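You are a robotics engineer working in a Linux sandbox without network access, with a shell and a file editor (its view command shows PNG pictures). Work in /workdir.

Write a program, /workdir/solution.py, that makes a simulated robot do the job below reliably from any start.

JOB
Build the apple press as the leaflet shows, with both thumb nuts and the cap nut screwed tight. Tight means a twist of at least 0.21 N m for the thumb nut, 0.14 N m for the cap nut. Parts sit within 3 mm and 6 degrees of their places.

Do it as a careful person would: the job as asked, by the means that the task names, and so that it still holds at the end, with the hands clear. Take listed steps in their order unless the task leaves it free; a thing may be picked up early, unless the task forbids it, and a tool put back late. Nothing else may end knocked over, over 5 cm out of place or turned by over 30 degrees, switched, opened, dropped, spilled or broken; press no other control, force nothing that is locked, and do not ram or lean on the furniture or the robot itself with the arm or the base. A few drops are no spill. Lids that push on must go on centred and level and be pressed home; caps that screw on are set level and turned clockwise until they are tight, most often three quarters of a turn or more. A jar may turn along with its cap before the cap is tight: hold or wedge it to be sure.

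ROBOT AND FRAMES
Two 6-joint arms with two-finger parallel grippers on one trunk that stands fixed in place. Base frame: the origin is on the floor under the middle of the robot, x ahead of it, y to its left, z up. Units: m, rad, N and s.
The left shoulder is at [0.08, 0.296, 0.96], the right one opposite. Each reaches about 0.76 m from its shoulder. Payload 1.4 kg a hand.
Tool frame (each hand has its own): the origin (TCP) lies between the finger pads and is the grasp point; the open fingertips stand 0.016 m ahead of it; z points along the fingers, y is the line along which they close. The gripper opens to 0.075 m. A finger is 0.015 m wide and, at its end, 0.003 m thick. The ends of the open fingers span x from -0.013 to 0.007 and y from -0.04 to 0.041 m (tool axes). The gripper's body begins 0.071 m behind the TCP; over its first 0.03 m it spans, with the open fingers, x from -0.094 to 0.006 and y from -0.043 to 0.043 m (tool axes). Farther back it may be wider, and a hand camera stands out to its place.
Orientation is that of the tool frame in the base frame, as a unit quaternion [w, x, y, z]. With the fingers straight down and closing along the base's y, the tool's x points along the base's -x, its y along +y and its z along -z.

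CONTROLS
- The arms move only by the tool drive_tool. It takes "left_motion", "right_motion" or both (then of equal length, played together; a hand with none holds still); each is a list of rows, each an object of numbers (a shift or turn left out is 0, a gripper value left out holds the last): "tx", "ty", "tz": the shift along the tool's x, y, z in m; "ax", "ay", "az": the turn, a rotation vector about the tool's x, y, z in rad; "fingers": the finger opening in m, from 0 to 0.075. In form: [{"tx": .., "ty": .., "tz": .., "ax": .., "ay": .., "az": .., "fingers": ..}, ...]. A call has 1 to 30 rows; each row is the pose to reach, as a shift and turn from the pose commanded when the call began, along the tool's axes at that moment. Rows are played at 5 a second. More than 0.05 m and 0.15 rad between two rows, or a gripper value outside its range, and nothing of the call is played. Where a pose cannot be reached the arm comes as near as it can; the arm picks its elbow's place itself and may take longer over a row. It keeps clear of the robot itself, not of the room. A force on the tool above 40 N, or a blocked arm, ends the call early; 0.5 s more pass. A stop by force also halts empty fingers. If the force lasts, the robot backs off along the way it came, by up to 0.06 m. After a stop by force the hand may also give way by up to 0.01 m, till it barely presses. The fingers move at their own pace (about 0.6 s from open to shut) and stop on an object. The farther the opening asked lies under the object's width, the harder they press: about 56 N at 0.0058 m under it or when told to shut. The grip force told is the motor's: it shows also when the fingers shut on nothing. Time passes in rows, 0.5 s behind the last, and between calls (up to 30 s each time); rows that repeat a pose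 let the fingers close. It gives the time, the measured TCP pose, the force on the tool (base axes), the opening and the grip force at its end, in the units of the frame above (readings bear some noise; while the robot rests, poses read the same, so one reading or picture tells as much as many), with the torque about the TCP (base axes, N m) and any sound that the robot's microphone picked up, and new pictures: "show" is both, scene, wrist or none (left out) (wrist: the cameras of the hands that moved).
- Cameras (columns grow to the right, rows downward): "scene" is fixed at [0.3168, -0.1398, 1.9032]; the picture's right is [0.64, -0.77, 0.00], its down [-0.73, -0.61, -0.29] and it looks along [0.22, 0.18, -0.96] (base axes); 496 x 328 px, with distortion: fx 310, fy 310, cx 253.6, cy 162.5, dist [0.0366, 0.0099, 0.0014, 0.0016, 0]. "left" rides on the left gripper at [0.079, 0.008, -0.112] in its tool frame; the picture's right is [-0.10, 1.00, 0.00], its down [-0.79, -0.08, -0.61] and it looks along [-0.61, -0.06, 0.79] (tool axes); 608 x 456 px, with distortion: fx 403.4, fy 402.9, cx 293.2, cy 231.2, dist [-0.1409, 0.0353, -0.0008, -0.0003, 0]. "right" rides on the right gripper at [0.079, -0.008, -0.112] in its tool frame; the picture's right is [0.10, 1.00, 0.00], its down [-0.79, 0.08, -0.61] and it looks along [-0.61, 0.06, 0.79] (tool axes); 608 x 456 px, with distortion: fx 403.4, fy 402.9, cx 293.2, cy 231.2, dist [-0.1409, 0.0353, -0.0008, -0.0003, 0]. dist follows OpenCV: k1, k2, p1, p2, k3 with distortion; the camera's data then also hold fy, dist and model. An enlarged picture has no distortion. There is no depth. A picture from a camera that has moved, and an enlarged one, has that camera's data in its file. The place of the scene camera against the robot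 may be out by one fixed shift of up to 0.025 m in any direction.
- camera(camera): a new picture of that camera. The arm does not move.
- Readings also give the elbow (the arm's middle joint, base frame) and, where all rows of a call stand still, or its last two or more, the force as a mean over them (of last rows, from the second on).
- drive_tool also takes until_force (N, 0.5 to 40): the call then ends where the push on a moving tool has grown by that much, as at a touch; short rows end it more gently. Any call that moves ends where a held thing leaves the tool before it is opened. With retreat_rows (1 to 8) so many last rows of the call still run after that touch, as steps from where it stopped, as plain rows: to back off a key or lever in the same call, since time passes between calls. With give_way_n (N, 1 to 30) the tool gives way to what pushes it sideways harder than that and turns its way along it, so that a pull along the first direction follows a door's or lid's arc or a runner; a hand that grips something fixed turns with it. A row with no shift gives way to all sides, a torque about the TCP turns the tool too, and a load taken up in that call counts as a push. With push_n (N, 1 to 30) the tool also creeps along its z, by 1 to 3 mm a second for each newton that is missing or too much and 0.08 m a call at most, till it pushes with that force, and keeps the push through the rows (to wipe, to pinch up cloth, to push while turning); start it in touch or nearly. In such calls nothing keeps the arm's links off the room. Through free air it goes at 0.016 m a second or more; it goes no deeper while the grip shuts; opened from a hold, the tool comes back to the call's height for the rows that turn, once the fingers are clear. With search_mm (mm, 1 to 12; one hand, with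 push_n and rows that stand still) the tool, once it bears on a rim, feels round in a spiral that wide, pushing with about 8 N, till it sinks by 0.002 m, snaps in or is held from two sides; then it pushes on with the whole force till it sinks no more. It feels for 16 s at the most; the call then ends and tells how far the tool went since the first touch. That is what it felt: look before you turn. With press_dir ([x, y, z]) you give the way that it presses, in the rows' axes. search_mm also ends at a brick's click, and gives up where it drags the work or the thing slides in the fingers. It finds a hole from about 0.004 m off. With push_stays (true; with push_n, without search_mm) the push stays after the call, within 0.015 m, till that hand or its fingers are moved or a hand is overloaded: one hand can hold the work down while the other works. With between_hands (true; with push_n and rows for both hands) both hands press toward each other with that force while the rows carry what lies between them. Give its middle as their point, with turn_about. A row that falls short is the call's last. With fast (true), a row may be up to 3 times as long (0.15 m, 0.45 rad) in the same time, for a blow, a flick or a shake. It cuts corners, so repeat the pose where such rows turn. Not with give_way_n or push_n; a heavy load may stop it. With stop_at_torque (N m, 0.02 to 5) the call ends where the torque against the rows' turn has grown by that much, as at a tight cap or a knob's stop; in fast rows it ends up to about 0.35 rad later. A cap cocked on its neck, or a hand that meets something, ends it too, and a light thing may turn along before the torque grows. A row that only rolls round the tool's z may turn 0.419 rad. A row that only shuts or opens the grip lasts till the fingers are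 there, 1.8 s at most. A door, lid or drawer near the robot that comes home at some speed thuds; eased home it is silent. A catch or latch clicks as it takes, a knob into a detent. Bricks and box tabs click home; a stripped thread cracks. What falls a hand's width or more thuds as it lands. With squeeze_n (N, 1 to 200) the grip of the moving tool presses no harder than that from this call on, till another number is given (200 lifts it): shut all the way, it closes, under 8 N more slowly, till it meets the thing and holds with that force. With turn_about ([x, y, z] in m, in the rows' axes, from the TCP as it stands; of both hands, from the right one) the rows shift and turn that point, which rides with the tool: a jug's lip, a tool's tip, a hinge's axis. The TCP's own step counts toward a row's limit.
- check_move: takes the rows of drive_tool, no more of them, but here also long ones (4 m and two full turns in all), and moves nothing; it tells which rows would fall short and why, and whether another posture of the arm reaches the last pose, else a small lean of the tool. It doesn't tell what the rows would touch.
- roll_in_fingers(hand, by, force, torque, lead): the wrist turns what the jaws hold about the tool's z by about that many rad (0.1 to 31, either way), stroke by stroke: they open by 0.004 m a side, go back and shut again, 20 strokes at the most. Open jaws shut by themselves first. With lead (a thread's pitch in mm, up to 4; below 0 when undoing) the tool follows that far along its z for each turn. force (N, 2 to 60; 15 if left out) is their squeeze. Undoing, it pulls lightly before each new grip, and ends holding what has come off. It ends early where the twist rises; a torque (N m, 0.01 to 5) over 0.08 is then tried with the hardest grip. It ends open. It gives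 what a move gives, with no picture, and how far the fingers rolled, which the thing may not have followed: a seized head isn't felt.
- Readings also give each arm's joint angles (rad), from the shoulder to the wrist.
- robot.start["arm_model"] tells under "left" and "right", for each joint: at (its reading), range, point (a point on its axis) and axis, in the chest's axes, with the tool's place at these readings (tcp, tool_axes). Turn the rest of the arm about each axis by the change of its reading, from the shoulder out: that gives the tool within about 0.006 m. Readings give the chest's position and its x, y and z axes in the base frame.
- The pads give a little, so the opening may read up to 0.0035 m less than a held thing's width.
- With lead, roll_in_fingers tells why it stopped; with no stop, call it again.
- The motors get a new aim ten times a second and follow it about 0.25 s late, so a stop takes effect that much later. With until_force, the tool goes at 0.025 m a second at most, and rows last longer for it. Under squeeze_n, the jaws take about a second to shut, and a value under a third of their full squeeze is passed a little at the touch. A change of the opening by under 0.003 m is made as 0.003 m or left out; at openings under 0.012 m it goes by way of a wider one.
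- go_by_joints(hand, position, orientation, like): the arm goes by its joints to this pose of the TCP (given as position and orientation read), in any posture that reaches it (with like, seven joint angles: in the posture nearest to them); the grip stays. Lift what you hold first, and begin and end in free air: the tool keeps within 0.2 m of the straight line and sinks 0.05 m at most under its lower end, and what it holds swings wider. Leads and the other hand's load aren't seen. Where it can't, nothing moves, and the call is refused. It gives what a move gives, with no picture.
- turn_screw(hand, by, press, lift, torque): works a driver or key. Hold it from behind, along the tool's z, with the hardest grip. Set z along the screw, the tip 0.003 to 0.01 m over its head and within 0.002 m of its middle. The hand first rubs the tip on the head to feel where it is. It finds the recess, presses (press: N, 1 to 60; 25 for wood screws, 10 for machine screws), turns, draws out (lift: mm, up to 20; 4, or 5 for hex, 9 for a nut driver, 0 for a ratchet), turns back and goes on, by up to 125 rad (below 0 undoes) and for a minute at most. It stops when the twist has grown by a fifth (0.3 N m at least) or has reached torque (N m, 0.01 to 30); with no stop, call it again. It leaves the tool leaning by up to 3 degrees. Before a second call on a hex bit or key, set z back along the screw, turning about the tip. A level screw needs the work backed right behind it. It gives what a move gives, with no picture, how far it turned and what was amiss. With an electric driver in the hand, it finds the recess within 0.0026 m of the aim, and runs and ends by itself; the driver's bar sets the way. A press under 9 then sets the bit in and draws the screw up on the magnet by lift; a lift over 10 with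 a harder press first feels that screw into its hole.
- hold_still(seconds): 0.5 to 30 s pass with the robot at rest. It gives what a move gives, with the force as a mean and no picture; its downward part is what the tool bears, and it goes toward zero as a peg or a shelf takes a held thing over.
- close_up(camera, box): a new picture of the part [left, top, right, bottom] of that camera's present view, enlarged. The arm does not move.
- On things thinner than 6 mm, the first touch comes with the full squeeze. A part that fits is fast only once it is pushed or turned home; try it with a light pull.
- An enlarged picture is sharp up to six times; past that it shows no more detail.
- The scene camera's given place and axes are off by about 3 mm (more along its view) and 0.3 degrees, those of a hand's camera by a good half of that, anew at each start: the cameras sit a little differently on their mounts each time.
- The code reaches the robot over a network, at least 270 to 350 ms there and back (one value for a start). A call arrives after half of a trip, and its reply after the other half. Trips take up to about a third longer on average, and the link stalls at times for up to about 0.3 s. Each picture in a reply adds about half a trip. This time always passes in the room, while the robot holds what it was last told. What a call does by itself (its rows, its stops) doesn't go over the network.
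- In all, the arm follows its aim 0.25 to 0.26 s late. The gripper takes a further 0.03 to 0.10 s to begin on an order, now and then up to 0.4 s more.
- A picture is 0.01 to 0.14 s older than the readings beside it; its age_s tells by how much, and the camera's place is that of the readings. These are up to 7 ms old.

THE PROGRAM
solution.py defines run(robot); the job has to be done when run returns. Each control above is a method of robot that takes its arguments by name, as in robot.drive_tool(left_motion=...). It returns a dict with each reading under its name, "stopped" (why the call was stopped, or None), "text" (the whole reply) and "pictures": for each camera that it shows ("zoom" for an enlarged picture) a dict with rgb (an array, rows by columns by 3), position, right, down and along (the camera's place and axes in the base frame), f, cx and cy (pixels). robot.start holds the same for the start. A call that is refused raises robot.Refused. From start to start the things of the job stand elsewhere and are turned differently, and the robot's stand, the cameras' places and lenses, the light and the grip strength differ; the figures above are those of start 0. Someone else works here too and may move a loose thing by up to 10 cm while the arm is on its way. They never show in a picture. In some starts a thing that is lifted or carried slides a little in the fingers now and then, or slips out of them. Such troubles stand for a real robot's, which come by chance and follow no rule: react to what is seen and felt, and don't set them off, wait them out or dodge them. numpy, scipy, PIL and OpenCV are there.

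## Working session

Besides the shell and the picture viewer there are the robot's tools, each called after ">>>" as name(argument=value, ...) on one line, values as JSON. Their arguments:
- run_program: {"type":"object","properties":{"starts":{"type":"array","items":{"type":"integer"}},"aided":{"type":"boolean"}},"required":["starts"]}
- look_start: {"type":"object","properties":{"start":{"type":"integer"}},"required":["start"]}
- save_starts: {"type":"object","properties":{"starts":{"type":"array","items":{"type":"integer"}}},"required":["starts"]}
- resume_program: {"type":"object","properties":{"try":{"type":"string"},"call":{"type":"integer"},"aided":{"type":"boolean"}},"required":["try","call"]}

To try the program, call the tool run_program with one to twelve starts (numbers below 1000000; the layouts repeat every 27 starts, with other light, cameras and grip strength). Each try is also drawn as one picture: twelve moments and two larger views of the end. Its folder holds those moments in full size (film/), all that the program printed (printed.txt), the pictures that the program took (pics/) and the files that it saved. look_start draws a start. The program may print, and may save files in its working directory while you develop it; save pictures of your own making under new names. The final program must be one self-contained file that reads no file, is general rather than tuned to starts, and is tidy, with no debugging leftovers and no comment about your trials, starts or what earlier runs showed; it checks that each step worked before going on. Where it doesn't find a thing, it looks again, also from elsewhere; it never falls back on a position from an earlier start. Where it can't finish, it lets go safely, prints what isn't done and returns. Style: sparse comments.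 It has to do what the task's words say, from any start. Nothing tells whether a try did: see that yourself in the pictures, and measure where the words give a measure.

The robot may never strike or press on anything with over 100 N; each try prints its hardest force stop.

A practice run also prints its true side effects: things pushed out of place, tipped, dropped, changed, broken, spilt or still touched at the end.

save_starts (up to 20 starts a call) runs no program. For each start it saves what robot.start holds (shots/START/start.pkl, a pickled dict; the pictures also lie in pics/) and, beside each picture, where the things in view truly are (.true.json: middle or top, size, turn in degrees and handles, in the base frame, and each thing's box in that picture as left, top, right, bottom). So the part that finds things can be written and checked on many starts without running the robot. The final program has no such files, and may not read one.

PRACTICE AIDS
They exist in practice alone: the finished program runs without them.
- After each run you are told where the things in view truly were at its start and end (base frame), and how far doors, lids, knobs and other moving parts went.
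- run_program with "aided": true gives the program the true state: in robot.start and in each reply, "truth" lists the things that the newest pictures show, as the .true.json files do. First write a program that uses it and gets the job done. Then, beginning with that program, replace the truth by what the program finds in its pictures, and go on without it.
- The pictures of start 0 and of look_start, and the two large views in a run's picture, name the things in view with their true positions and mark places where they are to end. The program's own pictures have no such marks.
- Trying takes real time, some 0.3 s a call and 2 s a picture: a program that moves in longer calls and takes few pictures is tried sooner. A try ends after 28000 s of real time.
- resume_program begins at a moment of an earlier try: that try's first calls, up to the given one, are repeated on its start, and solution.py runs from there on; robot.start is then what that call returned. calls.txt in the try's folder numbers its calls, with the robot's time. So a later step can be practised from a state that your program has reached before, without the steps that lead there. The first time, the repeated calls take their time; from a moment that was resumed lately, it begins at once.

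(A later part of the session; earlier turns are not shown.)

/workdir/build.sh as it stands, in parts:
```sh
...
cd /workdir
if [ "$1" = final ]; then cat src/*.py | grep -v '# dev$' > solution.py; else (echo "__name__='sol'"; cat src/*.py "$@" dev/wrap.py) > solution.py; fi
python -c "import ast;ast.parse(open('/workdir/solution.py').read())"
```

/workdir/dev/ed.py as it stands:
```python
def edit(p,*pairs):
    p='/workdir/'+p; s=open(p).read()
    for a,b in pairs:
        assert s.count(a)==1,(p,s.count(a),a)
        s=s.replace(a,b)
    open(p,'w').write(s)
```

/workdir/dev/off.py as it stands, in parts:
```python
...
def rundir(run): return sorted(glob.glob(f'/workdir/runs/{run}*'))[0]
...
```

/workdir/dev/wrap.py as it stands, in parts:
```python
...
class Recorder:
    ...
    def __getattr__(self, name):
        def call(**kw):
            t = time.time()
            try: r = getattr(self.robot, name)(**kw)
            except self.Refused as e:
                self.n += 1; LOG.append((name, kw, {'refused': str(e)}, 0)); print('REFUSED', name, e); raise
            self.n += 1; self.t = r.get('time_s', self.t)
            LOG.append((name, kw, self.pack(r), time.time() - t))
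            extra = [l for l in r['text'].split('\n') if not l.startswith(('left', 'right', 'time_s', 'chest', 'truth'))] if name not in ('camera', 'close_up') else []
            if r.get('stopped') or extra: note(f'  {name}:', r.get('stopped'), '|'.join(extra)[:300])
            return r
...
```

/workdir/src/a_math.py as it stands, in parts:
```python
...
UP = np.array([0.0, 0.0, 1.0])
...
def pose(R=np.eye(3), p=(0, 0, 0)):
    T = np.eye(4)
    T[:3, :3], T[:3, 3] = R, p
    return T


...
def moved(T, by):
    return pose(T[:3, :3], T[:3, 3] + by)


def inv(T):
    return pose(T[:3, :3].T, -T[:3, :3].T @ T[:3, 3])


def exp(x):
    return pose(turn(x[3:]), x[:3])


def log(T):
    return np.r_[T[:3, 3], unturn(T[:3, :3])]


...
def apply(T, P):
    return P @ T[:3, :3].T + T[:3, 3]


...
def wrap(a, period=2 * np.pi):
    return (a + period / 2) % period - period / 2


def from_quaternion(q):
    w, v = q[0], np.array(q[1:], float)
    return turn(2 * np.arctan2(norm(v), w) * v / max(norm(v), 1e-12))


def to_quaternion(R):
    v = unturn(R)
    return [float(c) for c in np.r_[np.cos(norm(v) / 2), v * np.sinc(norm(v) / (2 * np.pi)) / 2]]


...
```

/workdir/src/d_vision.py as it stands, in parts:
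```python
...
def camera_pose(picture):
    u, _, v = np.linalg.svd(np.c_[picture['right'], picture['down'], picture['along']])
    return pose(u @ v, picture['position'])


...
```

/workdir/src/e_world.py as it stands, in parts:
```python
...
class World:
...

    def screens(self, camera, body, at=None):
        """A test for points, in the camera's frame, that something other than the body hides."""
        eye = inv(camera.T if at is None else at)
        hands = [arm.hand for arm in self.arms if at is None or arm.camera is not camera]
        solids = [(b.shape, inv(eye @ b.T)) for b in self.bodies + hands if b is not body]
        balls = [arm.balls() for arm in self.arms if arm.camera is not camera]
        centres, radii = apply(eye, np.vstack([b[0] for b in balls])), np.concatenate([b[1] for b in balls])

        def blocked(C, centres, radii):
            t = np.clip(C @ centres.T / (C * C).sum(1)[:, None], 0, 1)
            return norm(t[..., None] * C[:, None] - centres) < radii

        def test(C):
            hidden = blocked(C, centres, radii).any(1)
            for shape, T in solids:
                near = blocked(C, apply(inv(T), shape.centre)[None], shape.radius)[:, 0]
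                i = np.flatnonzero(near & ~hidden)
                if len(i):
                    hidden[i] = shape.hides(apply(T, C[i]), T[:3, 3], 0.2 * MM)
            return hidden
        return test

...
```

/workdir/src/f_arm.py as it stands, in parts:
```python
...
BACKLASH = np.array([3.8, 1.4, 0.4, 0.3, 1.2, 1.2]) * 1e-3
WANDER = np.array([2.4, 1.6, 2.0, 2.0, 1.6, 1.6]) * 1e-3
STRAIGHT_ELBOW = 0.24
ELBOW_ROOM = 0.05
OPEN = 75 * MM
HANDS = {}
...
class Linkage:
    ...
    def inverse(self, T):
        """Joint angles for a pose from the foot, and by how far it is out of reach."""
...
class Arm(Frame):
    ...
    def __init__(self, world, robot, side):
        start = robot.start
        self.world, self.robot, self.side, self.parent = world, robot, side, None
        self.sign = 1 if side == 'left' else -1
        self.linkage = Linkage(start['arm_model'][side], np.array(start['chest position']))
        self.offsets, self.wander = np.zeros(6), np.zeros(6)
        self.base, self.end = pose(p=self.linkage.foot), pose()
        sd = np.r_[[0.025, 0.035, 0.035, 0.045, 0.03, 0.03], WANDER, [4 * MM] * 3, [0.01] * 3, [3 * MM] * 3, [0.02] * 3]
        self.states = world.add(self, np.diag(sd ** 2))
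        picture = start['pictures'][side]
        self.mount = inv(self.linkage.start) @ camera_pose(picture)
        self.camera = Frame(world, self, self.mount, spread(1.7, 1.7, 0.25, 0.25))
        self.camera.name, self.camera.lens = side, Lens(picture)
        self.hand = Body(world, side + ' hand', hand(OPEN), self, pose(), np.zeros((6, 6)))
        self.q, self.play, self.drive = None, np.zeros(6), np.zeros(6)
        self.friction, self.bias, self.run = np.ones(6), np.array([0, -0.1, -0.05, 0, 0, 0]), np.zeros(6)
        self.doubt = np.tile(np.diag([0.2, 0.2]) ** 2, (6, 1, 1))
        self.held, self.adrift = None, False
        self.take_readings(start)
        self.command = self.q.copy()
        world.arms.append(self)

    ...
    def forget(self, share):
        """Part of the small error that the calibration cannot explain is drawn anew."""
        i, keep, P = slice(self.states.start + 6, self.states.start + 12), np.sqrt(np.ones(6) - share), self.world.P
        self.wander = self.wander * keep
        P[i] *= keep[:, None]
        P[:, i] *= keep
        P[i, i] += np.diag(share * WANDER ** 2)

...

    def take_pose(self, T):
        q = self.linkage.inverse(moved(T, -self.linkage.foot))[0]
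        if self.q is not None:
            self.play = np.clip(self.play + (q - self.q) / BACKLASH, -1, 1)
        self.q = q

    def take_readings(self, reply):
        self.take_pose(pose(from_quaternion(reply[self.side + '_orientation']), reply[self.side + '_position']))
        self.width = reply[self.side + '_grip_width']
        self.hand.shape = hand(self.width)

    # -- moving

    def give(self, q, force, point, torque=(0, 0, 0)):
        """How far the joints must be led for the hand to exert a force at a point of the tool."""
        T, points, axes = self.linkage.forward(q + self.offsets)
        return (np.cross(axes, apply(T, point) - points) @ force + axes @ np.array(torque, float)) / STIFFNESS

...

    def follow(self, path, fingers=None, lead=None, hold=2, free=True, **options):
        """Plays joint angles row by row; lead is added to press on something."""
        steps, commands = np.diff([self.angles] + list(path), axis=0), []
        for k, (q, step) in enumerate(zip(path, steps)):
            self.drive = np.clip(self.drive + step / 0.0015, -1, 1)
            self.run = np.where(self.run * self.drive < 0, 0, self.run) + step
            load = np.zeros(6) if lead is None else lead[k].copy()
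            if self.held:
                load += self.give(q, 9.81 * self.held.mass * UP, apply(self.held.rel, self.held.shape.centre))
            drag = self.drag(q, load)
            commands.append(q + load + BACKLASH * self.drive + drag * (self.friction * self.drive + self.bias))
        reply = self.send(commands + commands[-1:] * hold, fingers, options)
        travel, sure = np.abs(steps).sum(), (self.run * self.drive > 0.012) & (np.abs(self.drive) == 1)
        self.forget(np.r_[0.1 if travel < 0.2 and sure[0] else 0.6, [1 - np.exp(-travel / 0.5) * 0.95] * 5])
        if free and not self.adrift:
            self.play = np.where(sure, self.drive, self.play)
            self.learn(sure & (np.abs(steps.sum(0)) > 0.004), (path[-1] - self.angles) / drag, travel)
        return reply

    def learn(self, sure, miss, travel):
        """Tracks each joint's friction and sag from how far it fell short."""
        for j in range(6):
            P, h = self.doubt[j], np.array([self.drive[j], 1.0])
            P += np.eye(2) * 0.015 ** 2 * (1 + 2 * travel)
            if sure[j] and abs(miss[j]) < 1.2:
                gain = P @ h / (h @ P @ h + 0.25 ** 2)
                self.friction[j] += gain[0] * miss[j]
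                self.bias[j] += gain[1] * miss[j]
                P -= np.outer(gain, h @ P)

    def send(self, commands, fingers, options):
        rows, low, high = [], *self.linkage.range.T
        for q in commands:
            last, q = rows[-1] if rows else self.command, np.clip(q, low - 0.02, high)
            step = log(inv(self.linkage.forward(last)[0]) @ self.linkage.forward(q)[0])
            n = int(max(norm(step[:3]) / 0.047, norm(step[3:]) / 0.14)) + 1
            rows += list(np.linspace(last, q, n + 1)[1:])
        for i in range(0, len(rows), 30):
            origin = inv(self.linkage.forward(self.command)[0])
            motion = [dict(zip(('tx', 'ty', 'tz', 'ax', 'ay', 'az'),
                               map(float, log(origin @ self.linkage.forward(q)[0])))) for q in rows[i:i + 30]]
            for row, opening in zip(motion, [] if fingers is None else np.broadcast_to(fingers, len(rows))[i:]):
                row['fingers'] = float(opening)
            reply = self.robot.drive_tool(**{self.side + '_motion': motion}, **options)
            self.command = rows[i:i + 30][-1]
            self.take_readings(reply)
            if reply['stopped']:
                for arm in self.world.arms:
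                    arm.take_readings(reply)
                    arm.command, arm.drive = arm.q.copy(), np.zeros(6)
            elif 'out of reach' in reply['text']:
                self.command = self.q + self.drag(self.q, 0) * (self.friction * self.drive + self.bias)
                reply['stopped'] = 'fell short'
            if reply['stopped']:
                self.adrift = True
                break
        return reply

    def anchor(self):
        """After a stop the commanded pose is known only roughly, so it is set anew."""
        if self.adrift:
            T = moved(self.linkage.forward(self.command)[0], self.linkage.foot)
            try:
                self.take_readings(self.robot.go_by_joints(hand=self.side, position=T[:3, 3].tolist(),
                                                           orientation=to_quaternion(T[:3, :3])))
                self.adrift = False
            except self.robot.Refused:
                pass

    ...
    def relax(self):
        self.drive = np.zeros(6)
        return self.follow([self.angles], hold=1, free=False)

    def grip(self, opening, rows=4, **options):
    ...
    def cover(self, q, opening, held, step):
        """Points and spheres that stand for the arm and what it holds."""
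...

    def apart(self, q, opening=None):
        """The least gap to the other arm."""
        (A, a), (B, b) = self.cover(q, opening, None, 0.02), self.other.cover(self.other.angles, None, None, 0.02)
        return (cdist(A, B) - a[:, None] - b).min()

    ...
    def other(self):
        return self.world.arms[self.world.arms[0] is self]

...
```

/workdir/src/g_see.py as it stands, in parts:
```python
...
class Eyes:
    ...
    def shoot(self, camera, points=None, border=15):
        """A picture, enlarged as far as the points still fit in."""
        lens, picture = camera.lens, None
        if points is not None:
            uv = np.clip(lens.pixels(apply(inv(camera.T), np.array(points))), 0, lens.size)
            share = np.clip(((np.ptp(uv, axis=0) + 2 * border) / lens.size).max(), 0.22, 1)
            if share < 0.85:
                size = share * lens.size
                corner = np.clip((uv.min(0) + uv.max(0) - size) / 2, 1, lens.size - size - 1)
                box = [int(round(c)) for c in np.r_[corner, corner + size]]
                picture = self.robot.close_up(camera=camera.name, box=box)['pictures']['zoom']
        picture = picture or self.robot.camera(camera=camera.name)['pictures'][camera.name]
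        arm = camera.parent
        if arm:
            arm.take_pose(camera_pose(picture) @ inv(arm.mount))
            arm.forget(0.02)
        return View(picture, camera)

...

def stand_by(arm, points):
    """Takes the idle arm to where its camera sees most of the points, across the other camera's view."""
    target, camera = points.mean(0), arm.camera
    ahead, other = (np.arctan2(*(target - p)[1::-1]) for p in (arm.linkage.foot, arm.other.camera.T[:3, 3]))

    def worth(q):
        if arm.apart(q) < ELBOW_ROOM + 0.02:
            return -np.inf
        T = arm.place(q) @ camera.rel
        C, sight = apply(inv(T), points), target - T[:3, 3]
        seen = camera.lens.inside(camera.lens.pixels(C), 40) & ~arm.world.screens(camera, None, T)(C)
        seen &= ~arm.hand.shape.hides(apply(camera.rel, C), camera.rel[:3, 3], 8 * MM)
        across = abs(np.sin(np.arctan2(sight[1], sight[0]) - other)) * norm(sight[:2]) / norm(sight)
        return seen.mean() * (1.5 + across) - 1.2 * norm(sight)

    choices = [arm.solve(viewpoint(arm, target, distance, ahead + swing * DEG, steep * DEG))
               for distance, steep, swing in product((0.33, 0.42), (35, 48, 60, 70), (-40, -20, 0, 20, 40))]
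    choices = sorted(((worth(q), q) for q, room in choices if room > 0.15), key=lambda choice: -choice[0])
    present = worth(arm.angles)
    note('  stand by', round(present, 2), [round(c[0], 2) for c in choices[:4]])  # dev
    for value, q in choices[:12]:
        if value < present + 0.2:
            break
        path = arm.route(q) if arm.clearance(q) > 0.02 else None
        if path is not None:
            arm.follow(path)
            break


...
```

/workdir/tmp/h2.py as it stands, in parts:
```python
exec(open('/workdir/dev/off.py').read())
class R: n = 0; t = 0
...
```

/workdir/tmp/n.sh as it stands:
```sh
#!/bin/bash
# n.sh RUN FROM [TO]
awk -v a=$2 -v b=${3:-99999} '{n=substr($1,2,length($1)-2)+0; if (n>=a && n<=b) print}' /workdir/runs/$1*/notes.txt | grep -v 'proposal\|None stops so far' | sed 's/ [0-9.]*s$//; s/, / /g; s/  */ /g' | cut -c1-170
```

```bash
cd /workdir && mkdir -p bak/c2 && cp -r src dev bak/c2/ && cat > tmp/e.py <<'E'
import sys; sys.path.insert(0,'/workdir/dev')
from ed import edit
edit('src/f_arm.py',
("STRAIGHT_ELBOW = 0.24\nELBOW_ROOM = 0.05\n", "SPRING = np.array([0, 0.5, 3.5, 2.5, 0.5, 0.5]) * 1e-3\nSCATTER = np.array([3, 6, 5, 4.5, 2.5, 2.5]) * 1e-3\nSHOULDER = np.eye(6)[1]\nSTRAIGHT_ELBOW = 0.24\nELBOW_ROOM = 0.095\n"),
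("        self.held, self.adrift = None, False\n", "        self.extra = np.zeros((2, 6))\n        self.held, self.adrift = None, False\n"),
("""    def take_pose(self, T):
        q = self.linkage.inverse(moved(T, -self.linkage.foot))[0]
        if self.q is not None:
            self.play = np.clip(self.play + (q - self.q) / BACKLASH, -1, 1)
        self.q = q

    def take_readings(self, reply):
        self.take_pose(pose(from_quaternion(reply[self.side + '_orientation']), reply[self.side + '_position']))
        self.width = reply[self.side + '_grip_width']
""", """    def take_readings(self, reply):
        T = pose(from_quaternion(reply[self.side + '_orientation']), reply[self.side + '_position'])
        q = self.linkage.inverse(moved(T, -self.linkage.foot))[0]
        if self.q is not None:
            self.play = np.clip(self.play + (q - self.q) / BACKLASH, -1, 1)
        self.q, self.width = q, reply[self.side + '_grip_width']
"""),
("""    def follow(self, path""", """    def load(self, q):
        \"\"\"The lead that carries what the hand holds.\"\"\"
        if not self.held:
            return np.zeros(6)
        return self.give(q, 9.81 * self.held.mass * UP, apply(self.held.rel, self.held.shape.centre))

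    def follow(self, path"""),
("""            load = np.zeros(6) if lead is None else lead[k].copy()
            if self.held:
                load += self.give(q, 9.81 * self.held.mass * UP, apply(self.held.rel, self.held.shape.centre))
""", """            load = self.load(q) + (0 if lead is None else lead[k])
"""),
("""        travel, sure = np.abs(steps).sum()""", """        if free and not reply['stopped'] and np.abs(path[-1] - self.angles).max() > 0.02:
            reply = self.send(commands[-1:] * 2, None, {})
        travel, sure = np.abs(steps).sum()"""),
("""        if free and not self.adrift:
""", """        self.extra *= np.exp(-travel)
        if free and not self.adrift:
"""),
("""    def learn(self, sure""", """    def nudge(self, step, lead=0.0):
        \"\"\"Turns some joints a little; all end with their command in the middle of their friction.\"\"\"
        way, goal, joints = np.sign(step), self.angles + step, np.arange(6)
        side, load = (way > 0).astype(int), self.load(goal)
        drag = self.drag(goal, load + lead)
        rest = np.where(way == 0, self.q, goal + BACKLASH * way) + load + drag * self.bias
        rest = np.where((way == 0) & (self.drive == 0), self.command, rest)
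        led = rest + lead + way * (drag * self.friction + SPRING + self.extra[side, joints])
        first = np.where(way == 0, rest, (self.command + led) / 2)
        reply = self.send([first] + [led] * 3 + [rest] if way.any() else [rest], None, {})
        self.drive, self.run = np.zeros(6), np.zeros(6)
        self.forget(np.r_[0.3 * abs(way[0]), [0.03] * 5])
        short = (goal - self.angles) * way
        if not np.any(lead):
            self.extra[side, joints] += np.clip(0.35 * short, -0.003, 0.003) + 0.001 * (short > 0.7 * np.abs(step))
        return reply

    def learn(self, sure"""),
("""            self.take_readings(reply)
            if reply['stopped']:
                for arm in self.world.arms:
                    arm.take_readings(reply)
""", """            self.world.take_readings(reply)
            if reply['stopped']:
                for arm in self.world.arms:
"""),
("""                self.take_readings(self.robot.go_by_joints(hand=self.side, position=T[:3, 3].tolist(),
                                                           orientation=to_quaternion(T[:3, :3])))
""", """                self.world.take_readings(self.robot.go_by_joints(hand=self.side, position=T[:3, 3].tolist(),
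                                                                 orientation=to_quaternion(T[:3, :3])))
"""),
("""        self.drive = np.zeros(6)
        return self.follow([self.angles], hold=1, free=False)
""", """        self.drive = np.ones(6)
        return self.nudge(np.zeros(6))
"""),
("""    def apart(self, q, opening=None):
        \"\"\"The least gap to the other arm.\"\"\"
        (A, a), (B, b) = self.cover(q, opening, None, 0.02), self.other.cover(self.other.angles, None, None, 0.02)
""", """    def apart(self, q, opening=None, theirs=None):
        \"\"\"The least gap to the other arm.\"\"\"
        A, a = self.cover(q, opening, None, 0.02)
        B, b = self.other.cover(self.other.angles if theirs is None else theirs, None, None, 0.02)
"""),
)
edit('src/e_world.py',
("""    def screens(self, camera""", """    def take_readings(self, reply):
        for arm in self.arms:
            arm.take_readings(reply)

    def screens(self, camera"""))
edit('src/g_see.py',
("""        arm = camera.parent
        if arm:
            arm.take_pose(camera_pose(picture) @ inv(arm.mount))
            arm.forget(0.02)
""", """        if camera.parent:
            camera.parent.forget(0.02)
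"""),
("def stand_by(arm, points):", "def stand_by(arm, points, theirs):"),
("        if arm.apart(q) < ELBOW_ROOM + 0.02:", "        if min(arm.apart(q), arm.apart(q, None, theirs)) < ELBOW_ROOM + 0.01:"),
)
edit('dev/wrap.py',
("if not l.startswith(('left', 'right', 'time_s', 'chest', 'truth'))", "if not l.startswith(('left_', 'right_', 'time_s', 'chest', 'truth'))"))
E
python tmp/e.py; python - <<'E'
import pickle,sys
exec(open('/workdir/dev/off.py').read())
L,M=pickle.load(open(rundir('027_start3')+'/log.pkl','rb'))
print(L[-4][2]['text']); print(L[-4][1])
E
tmp/n.sh 027_start3 380 | cut -c1-150; cat runs/027_start3/printed.txt | tail
```

```text
time_s: 790.5
left_position: [0.5164, 0.0112, 0.9702]
left_orientation: [0.283, 0.246, 0.923, -0.088]
left_contact_force: [-1.7, 0.8, -4.3]
left_mean force: [0.45, -0.31, -3.5]
left_wrist_torque: [0.04, 0.08, 0.0]
left_grip_width: 0.0238
left_grasp_force: 0.0
left_joint angles: [0.56, 0.698, 0.0, 0.991, 0.85, 1.571, 0.042]
left_elbow: [0.2209, 0.1991, 1.1621]
right_position: [0.3685, -0.0696, 1.0657]
right_orientation: [0.391, -0.274, 0.87, 0.123]
right_contact_force: [-2.9, -3.0, -3.6]
right_mean force: [-3.27, -3.44, -3.19]
right_wrist_torque: [-0.08, 0.12, 0.07]
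right_grip_width: 0.0348
right_grasp_force: 0.1
right_joint angles: [0.653, -0.133, 0.0, 1.798, 0.632, 1.602, 0.028]
right_elbow: [0.048, -0.3089, 1.222]
left joints allow a turn about the tool's z of: [2.094, -1.92]
chest position: [-0.0, 0.0001, 0.9602]
chest axes: [[1.0, 0.0, 0.0], [0.0, 1.0, 0.0], [0.0, 0.0, 1.0]]
{'left_motion': [{'tx': 0.0, 'ty': 0.0, 'tz': 0.0, 'ax': 0.0, 'ay': 0.0, 'az': 0.0, 'fingers': 0.0238}, {'tx': 0.0, 'ty': 0.0, 'tz': 0.0, 'ax': 0.0, 'ay': 0.0, 'az': 0.0, 'fingers': 0.0238}]}
[381] 692s see left f997 stand: n=121 q=0.72 s=4.7 ok [0.1 0.8 0.8 0.1 -0.0 0.0]
[381] 692s see left f997 stave: n=30 q=0.75 s=0.9 ok [0.1 -0.1 -0.0 -0.0 -0.0 -0.0]
[381] 692s see left f997 stave: n=62 q=0.84 s=2.8 ok [0.2 0.2 0.0 0.1 -0.0 0.0]
[381] 692s see left f997 stave: n=129 q=0.71 s=1.8 ok [-0.1 -0.0 0.1 -0.0 -0.0 0.0]
[381] 692s see left f997 stave: n=126 q=0.80 s=0.7 ok [-0.0 -0.0 0.0 -0.0 0.0 0.0]
[381] 692s see left f997 stave: n=64 q=0.66 s=2.2 ok [-0.0 0.1 -0.2 0.0 0.0 -0.1]
[381] 692s see left f997 stave: n=57 q=0.35 s=3.6 BAD [0.3 0.1 0.1 0.0 -0.0 -0.1]
[381] 692s see left f997 stave: n=183 q=0.76 s=1.1 ok [0.0 -0.1 0.1 -0.0 -0.0 -0.0]
[381] 692s see left f997 stave: n=152 q=0.73 s=1.6 ok [-0.0 0.1 0.0 -0.0 -0.0 0.0]
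[381] 692s see left f997 ring: n=42 q=0.86 s=0.7 ok [-0.0 -0.1 -0.0 -0.0 0.0 -0.0]
[381] 692s see left f997 hoop: n=299 q=0.81 s=4.1 ok [-2.4 0.3 0.7 0.3 -0.1 -0.1]
[382] 692s see right f593 stand: n=32 q=0.87 s=1.2 ok [-0.6 0.9 1.1 0.1 0.1 -0.0]
[382] 692s see right f593 stave: n=133 q=0.70 s=5.0 ok [-0.1 0.8 -1.2 -0.1 0.2 -0.2]
[382] 692s see right f593 stave: n=44 q=0.38 s=1.4 BAD [0.0 0.0 -0.2 -0.0 -0.0 -0.1]
[382] 692s see right f593 stave: n=169 q=0.76 s=3.7 ok [-0.3 -0.2 -0.1 0.1 0.1 0.1]
[382] 692s see right f593 stave: n=182 q=0.73 s=7.7 BAD [0.2 -0.8 -0.1 -0.2 0.0 0.1]
[382] 692s see right f593 stave: n=98 q=0.59 s=3.3 ok [0.4 -0.2 0.2 -0.0 -0.0 0.1]
[382] 692s see right f593 stave: n=121 q=0.75 s=1.4 ok [-0.1 -0.0 0.2 0.0 0.0 0.1]
[382] 692s see right f593 hoop: n=521 q=0.81 s=2.8 ok [-0.7 -1.0 -0.7 -0.1 -0.1 0.1]
[382] 692s error [-2.9 -0.6 -0.0 0.2 -0.1 0.0] sd [0.076 0.083 0.092 0.064 0.066 0.116]
[382] 692s STEP plate
[382] 692s plan plate cost 0.2 pitch 32 width 26.3 [0. 0. 0.062]
[384] 699s see right f800 plate: n=283 q=0.80 s=2.2 ok [-1.1 1.9 -0.0 0.1 0.1 0.2]
[386] 702s see right f779 plate: n=319 q=0.79 s=1.4 ok [0.0 0.3 0.5 0.1 -0.1 0.0]
[387] 705s reach miss [ 1.8 -0.2 2.1] [0.0 -0.4 -0.0]
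[388] 706s reach miss [2.1 0.5 1.3] [0.1 -0.7 -0.1]
[390] 709s closed 25.8 of 26.3 57.1
[393] 721s stand by -0.61 [np.float64(1.07) np.float64(1.02) np.float64(0.98) np.float64(0.92)]
[395] 725s see left f609 hoop: n=278 q=0.80 s=1.4 ok [-0.6 0.0 -0.0 -0.0 0.1 -0.1]
[395] 725s see left f609 stand: n=85 q=0.81 s=1.3 ok [-0.1 0.1 -0.1 0.0 0.1 -0.0]
[395] 725s see left f609 plate: n=196 q=0.79 s=0.5 ok [0.6 0.1 -0.9 -0.4 0.2 0.2]
[396] 725s see right f630 hoop: n=103 q=0.84 s=1.8 ok [-0.5 -1.1 0.6 -0.1 -0.0 -0.0]
[396] 725s see right f630 stand: n=132 q=0.80 s=1.5 ok [0.2 -0.1 0.4 0.1 -0.0 0.1]
[396] 725s see right f630 plate: n=364 q=0.82 s=2.8 ok [-0.5 0.8 0.3 0.4 0.0 0.4]
[396] 725s error [3.0 -4.5 118.0 -0.1 0.5 0.8] sd [0.12 0.123 0.161 0.089 0.1 1.945]
[398] 729s see left f623 hoop: n=264 q=0.81 s=1.1 ok [-0.1 0.1 -0.1 -0.0 0.0 -0.1]
[398] 729s see left f623 stand: n=88 q=0.78 s=1.2 ok [-0.1 -0.1 -0.1 -0.0 0.0 0.0]
[398] 729s see left f623 plate: n=202 q=0.81 s=0.6 ok [-0.1 -0.5 -0.0 -0.2 -0.0 0.0]
[399] 729s see right f623 hoop: n=107 q=0.85 s=1.3 ok [0.0 -0.5 0.3 -0.1 -0.0 -0.0]
[399] 729s see right f623 stand: n=135 q=0.82 s=0.8 ok [0.1 -0.1 0.2 0.0 -0.0 0.0]
[399] 729s see right f623 plate: n=364 q=0.83 s=2.3 ok [0.1 0.3 -0.4 0.2 0.0 -0.1]
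[399] 729s error [1.7 -1.8 115.9 0.4 -0.3 -0.0] sd [0.116 0.116 0.155 0.083 0.096 1.959]
[400] 733s crept to 105.0 0.0 [1.4 -0.9 107.2 0.6 -0.6 0.1] [11.3 7.9 1.9]
[401] 733s see left f653 hoop: n=266 q=0.81 s=1.0 ok [0.0 -0.1 0.2 -0.0 0.0 -0.0]
[401] 733s see left f653 stand: n=93 q=0.79 s=0.9 ok [-0.1 -0.1 -0.1 -0.0 0.0 0.0]
[401] 733s see left f653 plate: n=214 q=0.83 s=1.3 ok [-0.2 -0.5 -0.1 -0.1 0.0 -0.2]
[402] 733s see right f623 hoop: n=153 q=0.82 s=1.3 ok [-0.3 -0.4 -0.0 -0.0 0.0 -0.0]
[402] 733s see right f623 stand: n=136 q=0.81 s=1.5 ok [0.1 -0.1 0.2 0.0 -0.0 0.0]
[402] 733s see right f623 plate: n=359 q=0.82 s=1.3 ok [0.1 0.1 -0.1 0.1 -0.0 -0.1]
[402] 733s error [0.6 -0.9 107.1 0.6 -0.5 -0.3] sd [0.107 0.097 0.141 0.065 0.071 1.761]
[403] 736s crept to 97.0 1.5 [-5.4 -3.2 91.5 -0.2 0.6 -0.1] [8.9 4.9 0.3]
[404] 741s lowered to 12.0 0.0 [6.4 4.3 15.8 0.6 -1.3 0.1] [3.0 1.4 2.2]
[408] 748s see left f1228 hoop: n=260 q=0.79 s=3.3 ok [0.2 -0.4 0.7 -0.1 -0.0 -0.0]
[408] 748s see left f1228 stand: n=41 q=0.82 s=0.7 ok [0.0 0.1 0.0 0.0 -0.0 -0.0]
[408] 748s see left f1228 plate: n=31 q=0.81 s=3.4 ok [-1.2 -1.2 1.2 0.5 -1.1 0.0]
[409] 748s see right f940 hoop: n=308 q=0.85 s=1.4 ok [-0.7 0.8 -1.3 0.1 0.2 0.0]
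[409] 748s see right f940 stand: n=27 q=0.82 s=0.5 ok [-0.1 0.1 -0.1 -0.0 0.0 -0.0]
[409] 748s error [-1.2 -1.2 1.2 0.5 -1.1 0.0] sd [0.472 0.499 0.374 0.354 0.54 1. ]
[409] 748s STEP beam
[409] 748s plan beam cost 0.4 pitch 32 width 15.8 [0. 0. 0.034]
[411] 754s see left f403 beam: n=384 q=0.78 s=4.1 ok [4.6 0.8 1.3 0.1 -0.1 -0.3]
[412] 757s reach miss [-0.5 -0.6 -1.9] [-0.0 -0.1 -0.1]
[413] 758s closed 14.8 of 15.8 57.1
[416] 770s stand by -0.61 [np.float64(0.79) np.float64(0.66) np.float64(0.64) np.float64(0.62)]
[418] 774s see right f734 hoop: n=255 q=0.80 s=1.0 ok [-0.7 -1.0 -0.7 -0.0 0.1 -0.1]
[418] 774s see right f734 stand: n=155 q=0.81 s=0.6 ok [-0.1 0.1 -0.1 -0.0 0.0 -0.0]
[418] 774s see right f734 beam: n=454 q=0.79 s=1.8 ok [0.9 -3.1 -2.1 -0.5 0.1 -0.2]
[419] 774s see left f403 hoop: n=106 q=0.79 s=2.1 ok [0.0 -1.3 2.0 -0.3 -0.1 -0.0]
[419] 774s see left f403 stand: n=81 q=0.81 s=2.3 ok [0.5 0.4 -0.5 -0.0 -0.1 0.1]
[419] 774s see left f403 beam: n=496 q=0.76 s=3.6 ok [-0.2 -0.3 -0.8 -0.2 0.0 -0.0]
[419] 774s error [0.6 6.0 42.0 -0.2 -0.2 -0.4] sd [0.137 0.171 0.161 0.184 0.062 0.112]
[421] 778s see right f736 hoop: n=256 q=0.80 s=1.9 ok [-0.3 -0.0 -0.4 -0.0 0.0 -0.0]
[421] 778s see right f736 stand: n=154 q=0.81 s=0.8 ok [-0.1 0.1 -0.1 -0.0 0.0 -0.0]
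[421] 778s see right f736 beam: n=471 q=0.80 s=1.1 ok [-0.6 -0.5 0.1 0.1 0.1 0.4]
[422] 778s see left f403 hoop: n=107 q=0.79 s=1.3 ok [-0.4 0.0 0.5 -0.0 -0.0 -0.0]
[422] 778s see left f403 stand: n=71 q=0.83 s=1.8 ok [0.3 0.5 -0.1 0.0 -0.0 0.0]
[422] 778s see left f403 beam: n=496 q=0.77 s=2.3 ok [-0.1 -0.3 -0.0 -0.3 0.0 -0.2]
[422] 778s error [-3.7 2.4 33.9 -0.6 0.5 0.4] sd [0.125 0.162 0.153 0.182 0.06 0.106]
[423] 781s crept to 30.0 0.0 [-0.4 0.5 28.0 -0.8 0.6 0.0] [13.3 -7.6 1.3]
[424] 781s see right f723 hoop: n=283 q=0.81 s=1.3 ok [0.1 -0.2 0.1 -0.0 -0.0 -0.0]
[424] 781s see right f723 stand: n=145 q=0.81 s=0.7 ok [-0.1 0.1 -0.1 -0.0 0.0 -0.0]
[424] 781s see right f723 beam: n=471 q=0.79 s=1.1 ok [-0.0 -0.0 0.4 0.0 0.0 0.0]
[425] 781s see left f403 hoop: n=107 q=0.77 s=4.3 ok [0.1 -0.6 0.7 -0.2 -0.1 0.0]
[425] 781s see left f403 stand: n=67 q=0.82 s=2.1 ok [0.3 0.3 0.1 0.0 -0.0 0.0]
[425] 781s see left f403 beam: n=496 q=0.76 s=1.1 ok [-0.1 -0.1 0.1 -0.1 0.0 -0.0]
[425] 781s error [-0.4 0.1 29.6 -0.8 0.6 -0.0] sd [0.114 0.137 0.143 0.133 0.048 0.082]
[426] 784s crept to 22.0 1.5 [-0.9 -0.5 14.9 -1.4 1.0 -0.0] [8.4 -3.3 -2.6]
[427] 788s lowered to 0.0 8 [-0.3 -1.4 -1.8 -0.3 0.2 0.1] [9.9 -5.1 6.9]
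[431] 794s see right f730 hoop: n=240 q=0.84 s=1.8 ok [-0.0 -0.4 0.1 0.0 -0.0 -0.0]
[431] 794s see right f730 stand: n=119 q=0.83 s=1.0 ok [-0.1 0.1 -0.0 0.0 0.0 0.0]
[431] 794s see right f730 beam: n=502 q=0.80 s=0.9 ok [0.2 -0.3 0.0 0.6 0.2 0.3]
[432] 794s see left f403 hoop: n=35 q=0.81 s=0.4 ok [-0.1 0.2 -0.4 0.1 0.0 -0.0]
[432] 794s see left f403 stand: n=40 q=0.77 s=0.5 ok [-0.1 -0.0 0.1 0.0 0.0 -0.0]
[432] 794s see left f403 beam: n=311 q=0.78 s=2.0 ok [0.2 -0.3 0.4 -0.3 -0.1 -0.1]
[432] 794s error [0.4 -0.6 0.2 0.2 0.1 0.2] sd [0.099 0.145 0.115 0.176 0.064 0.095]
[357] 0s STEP hoop
[382] 692s STEP plate
[409] 748s STEP beam
```

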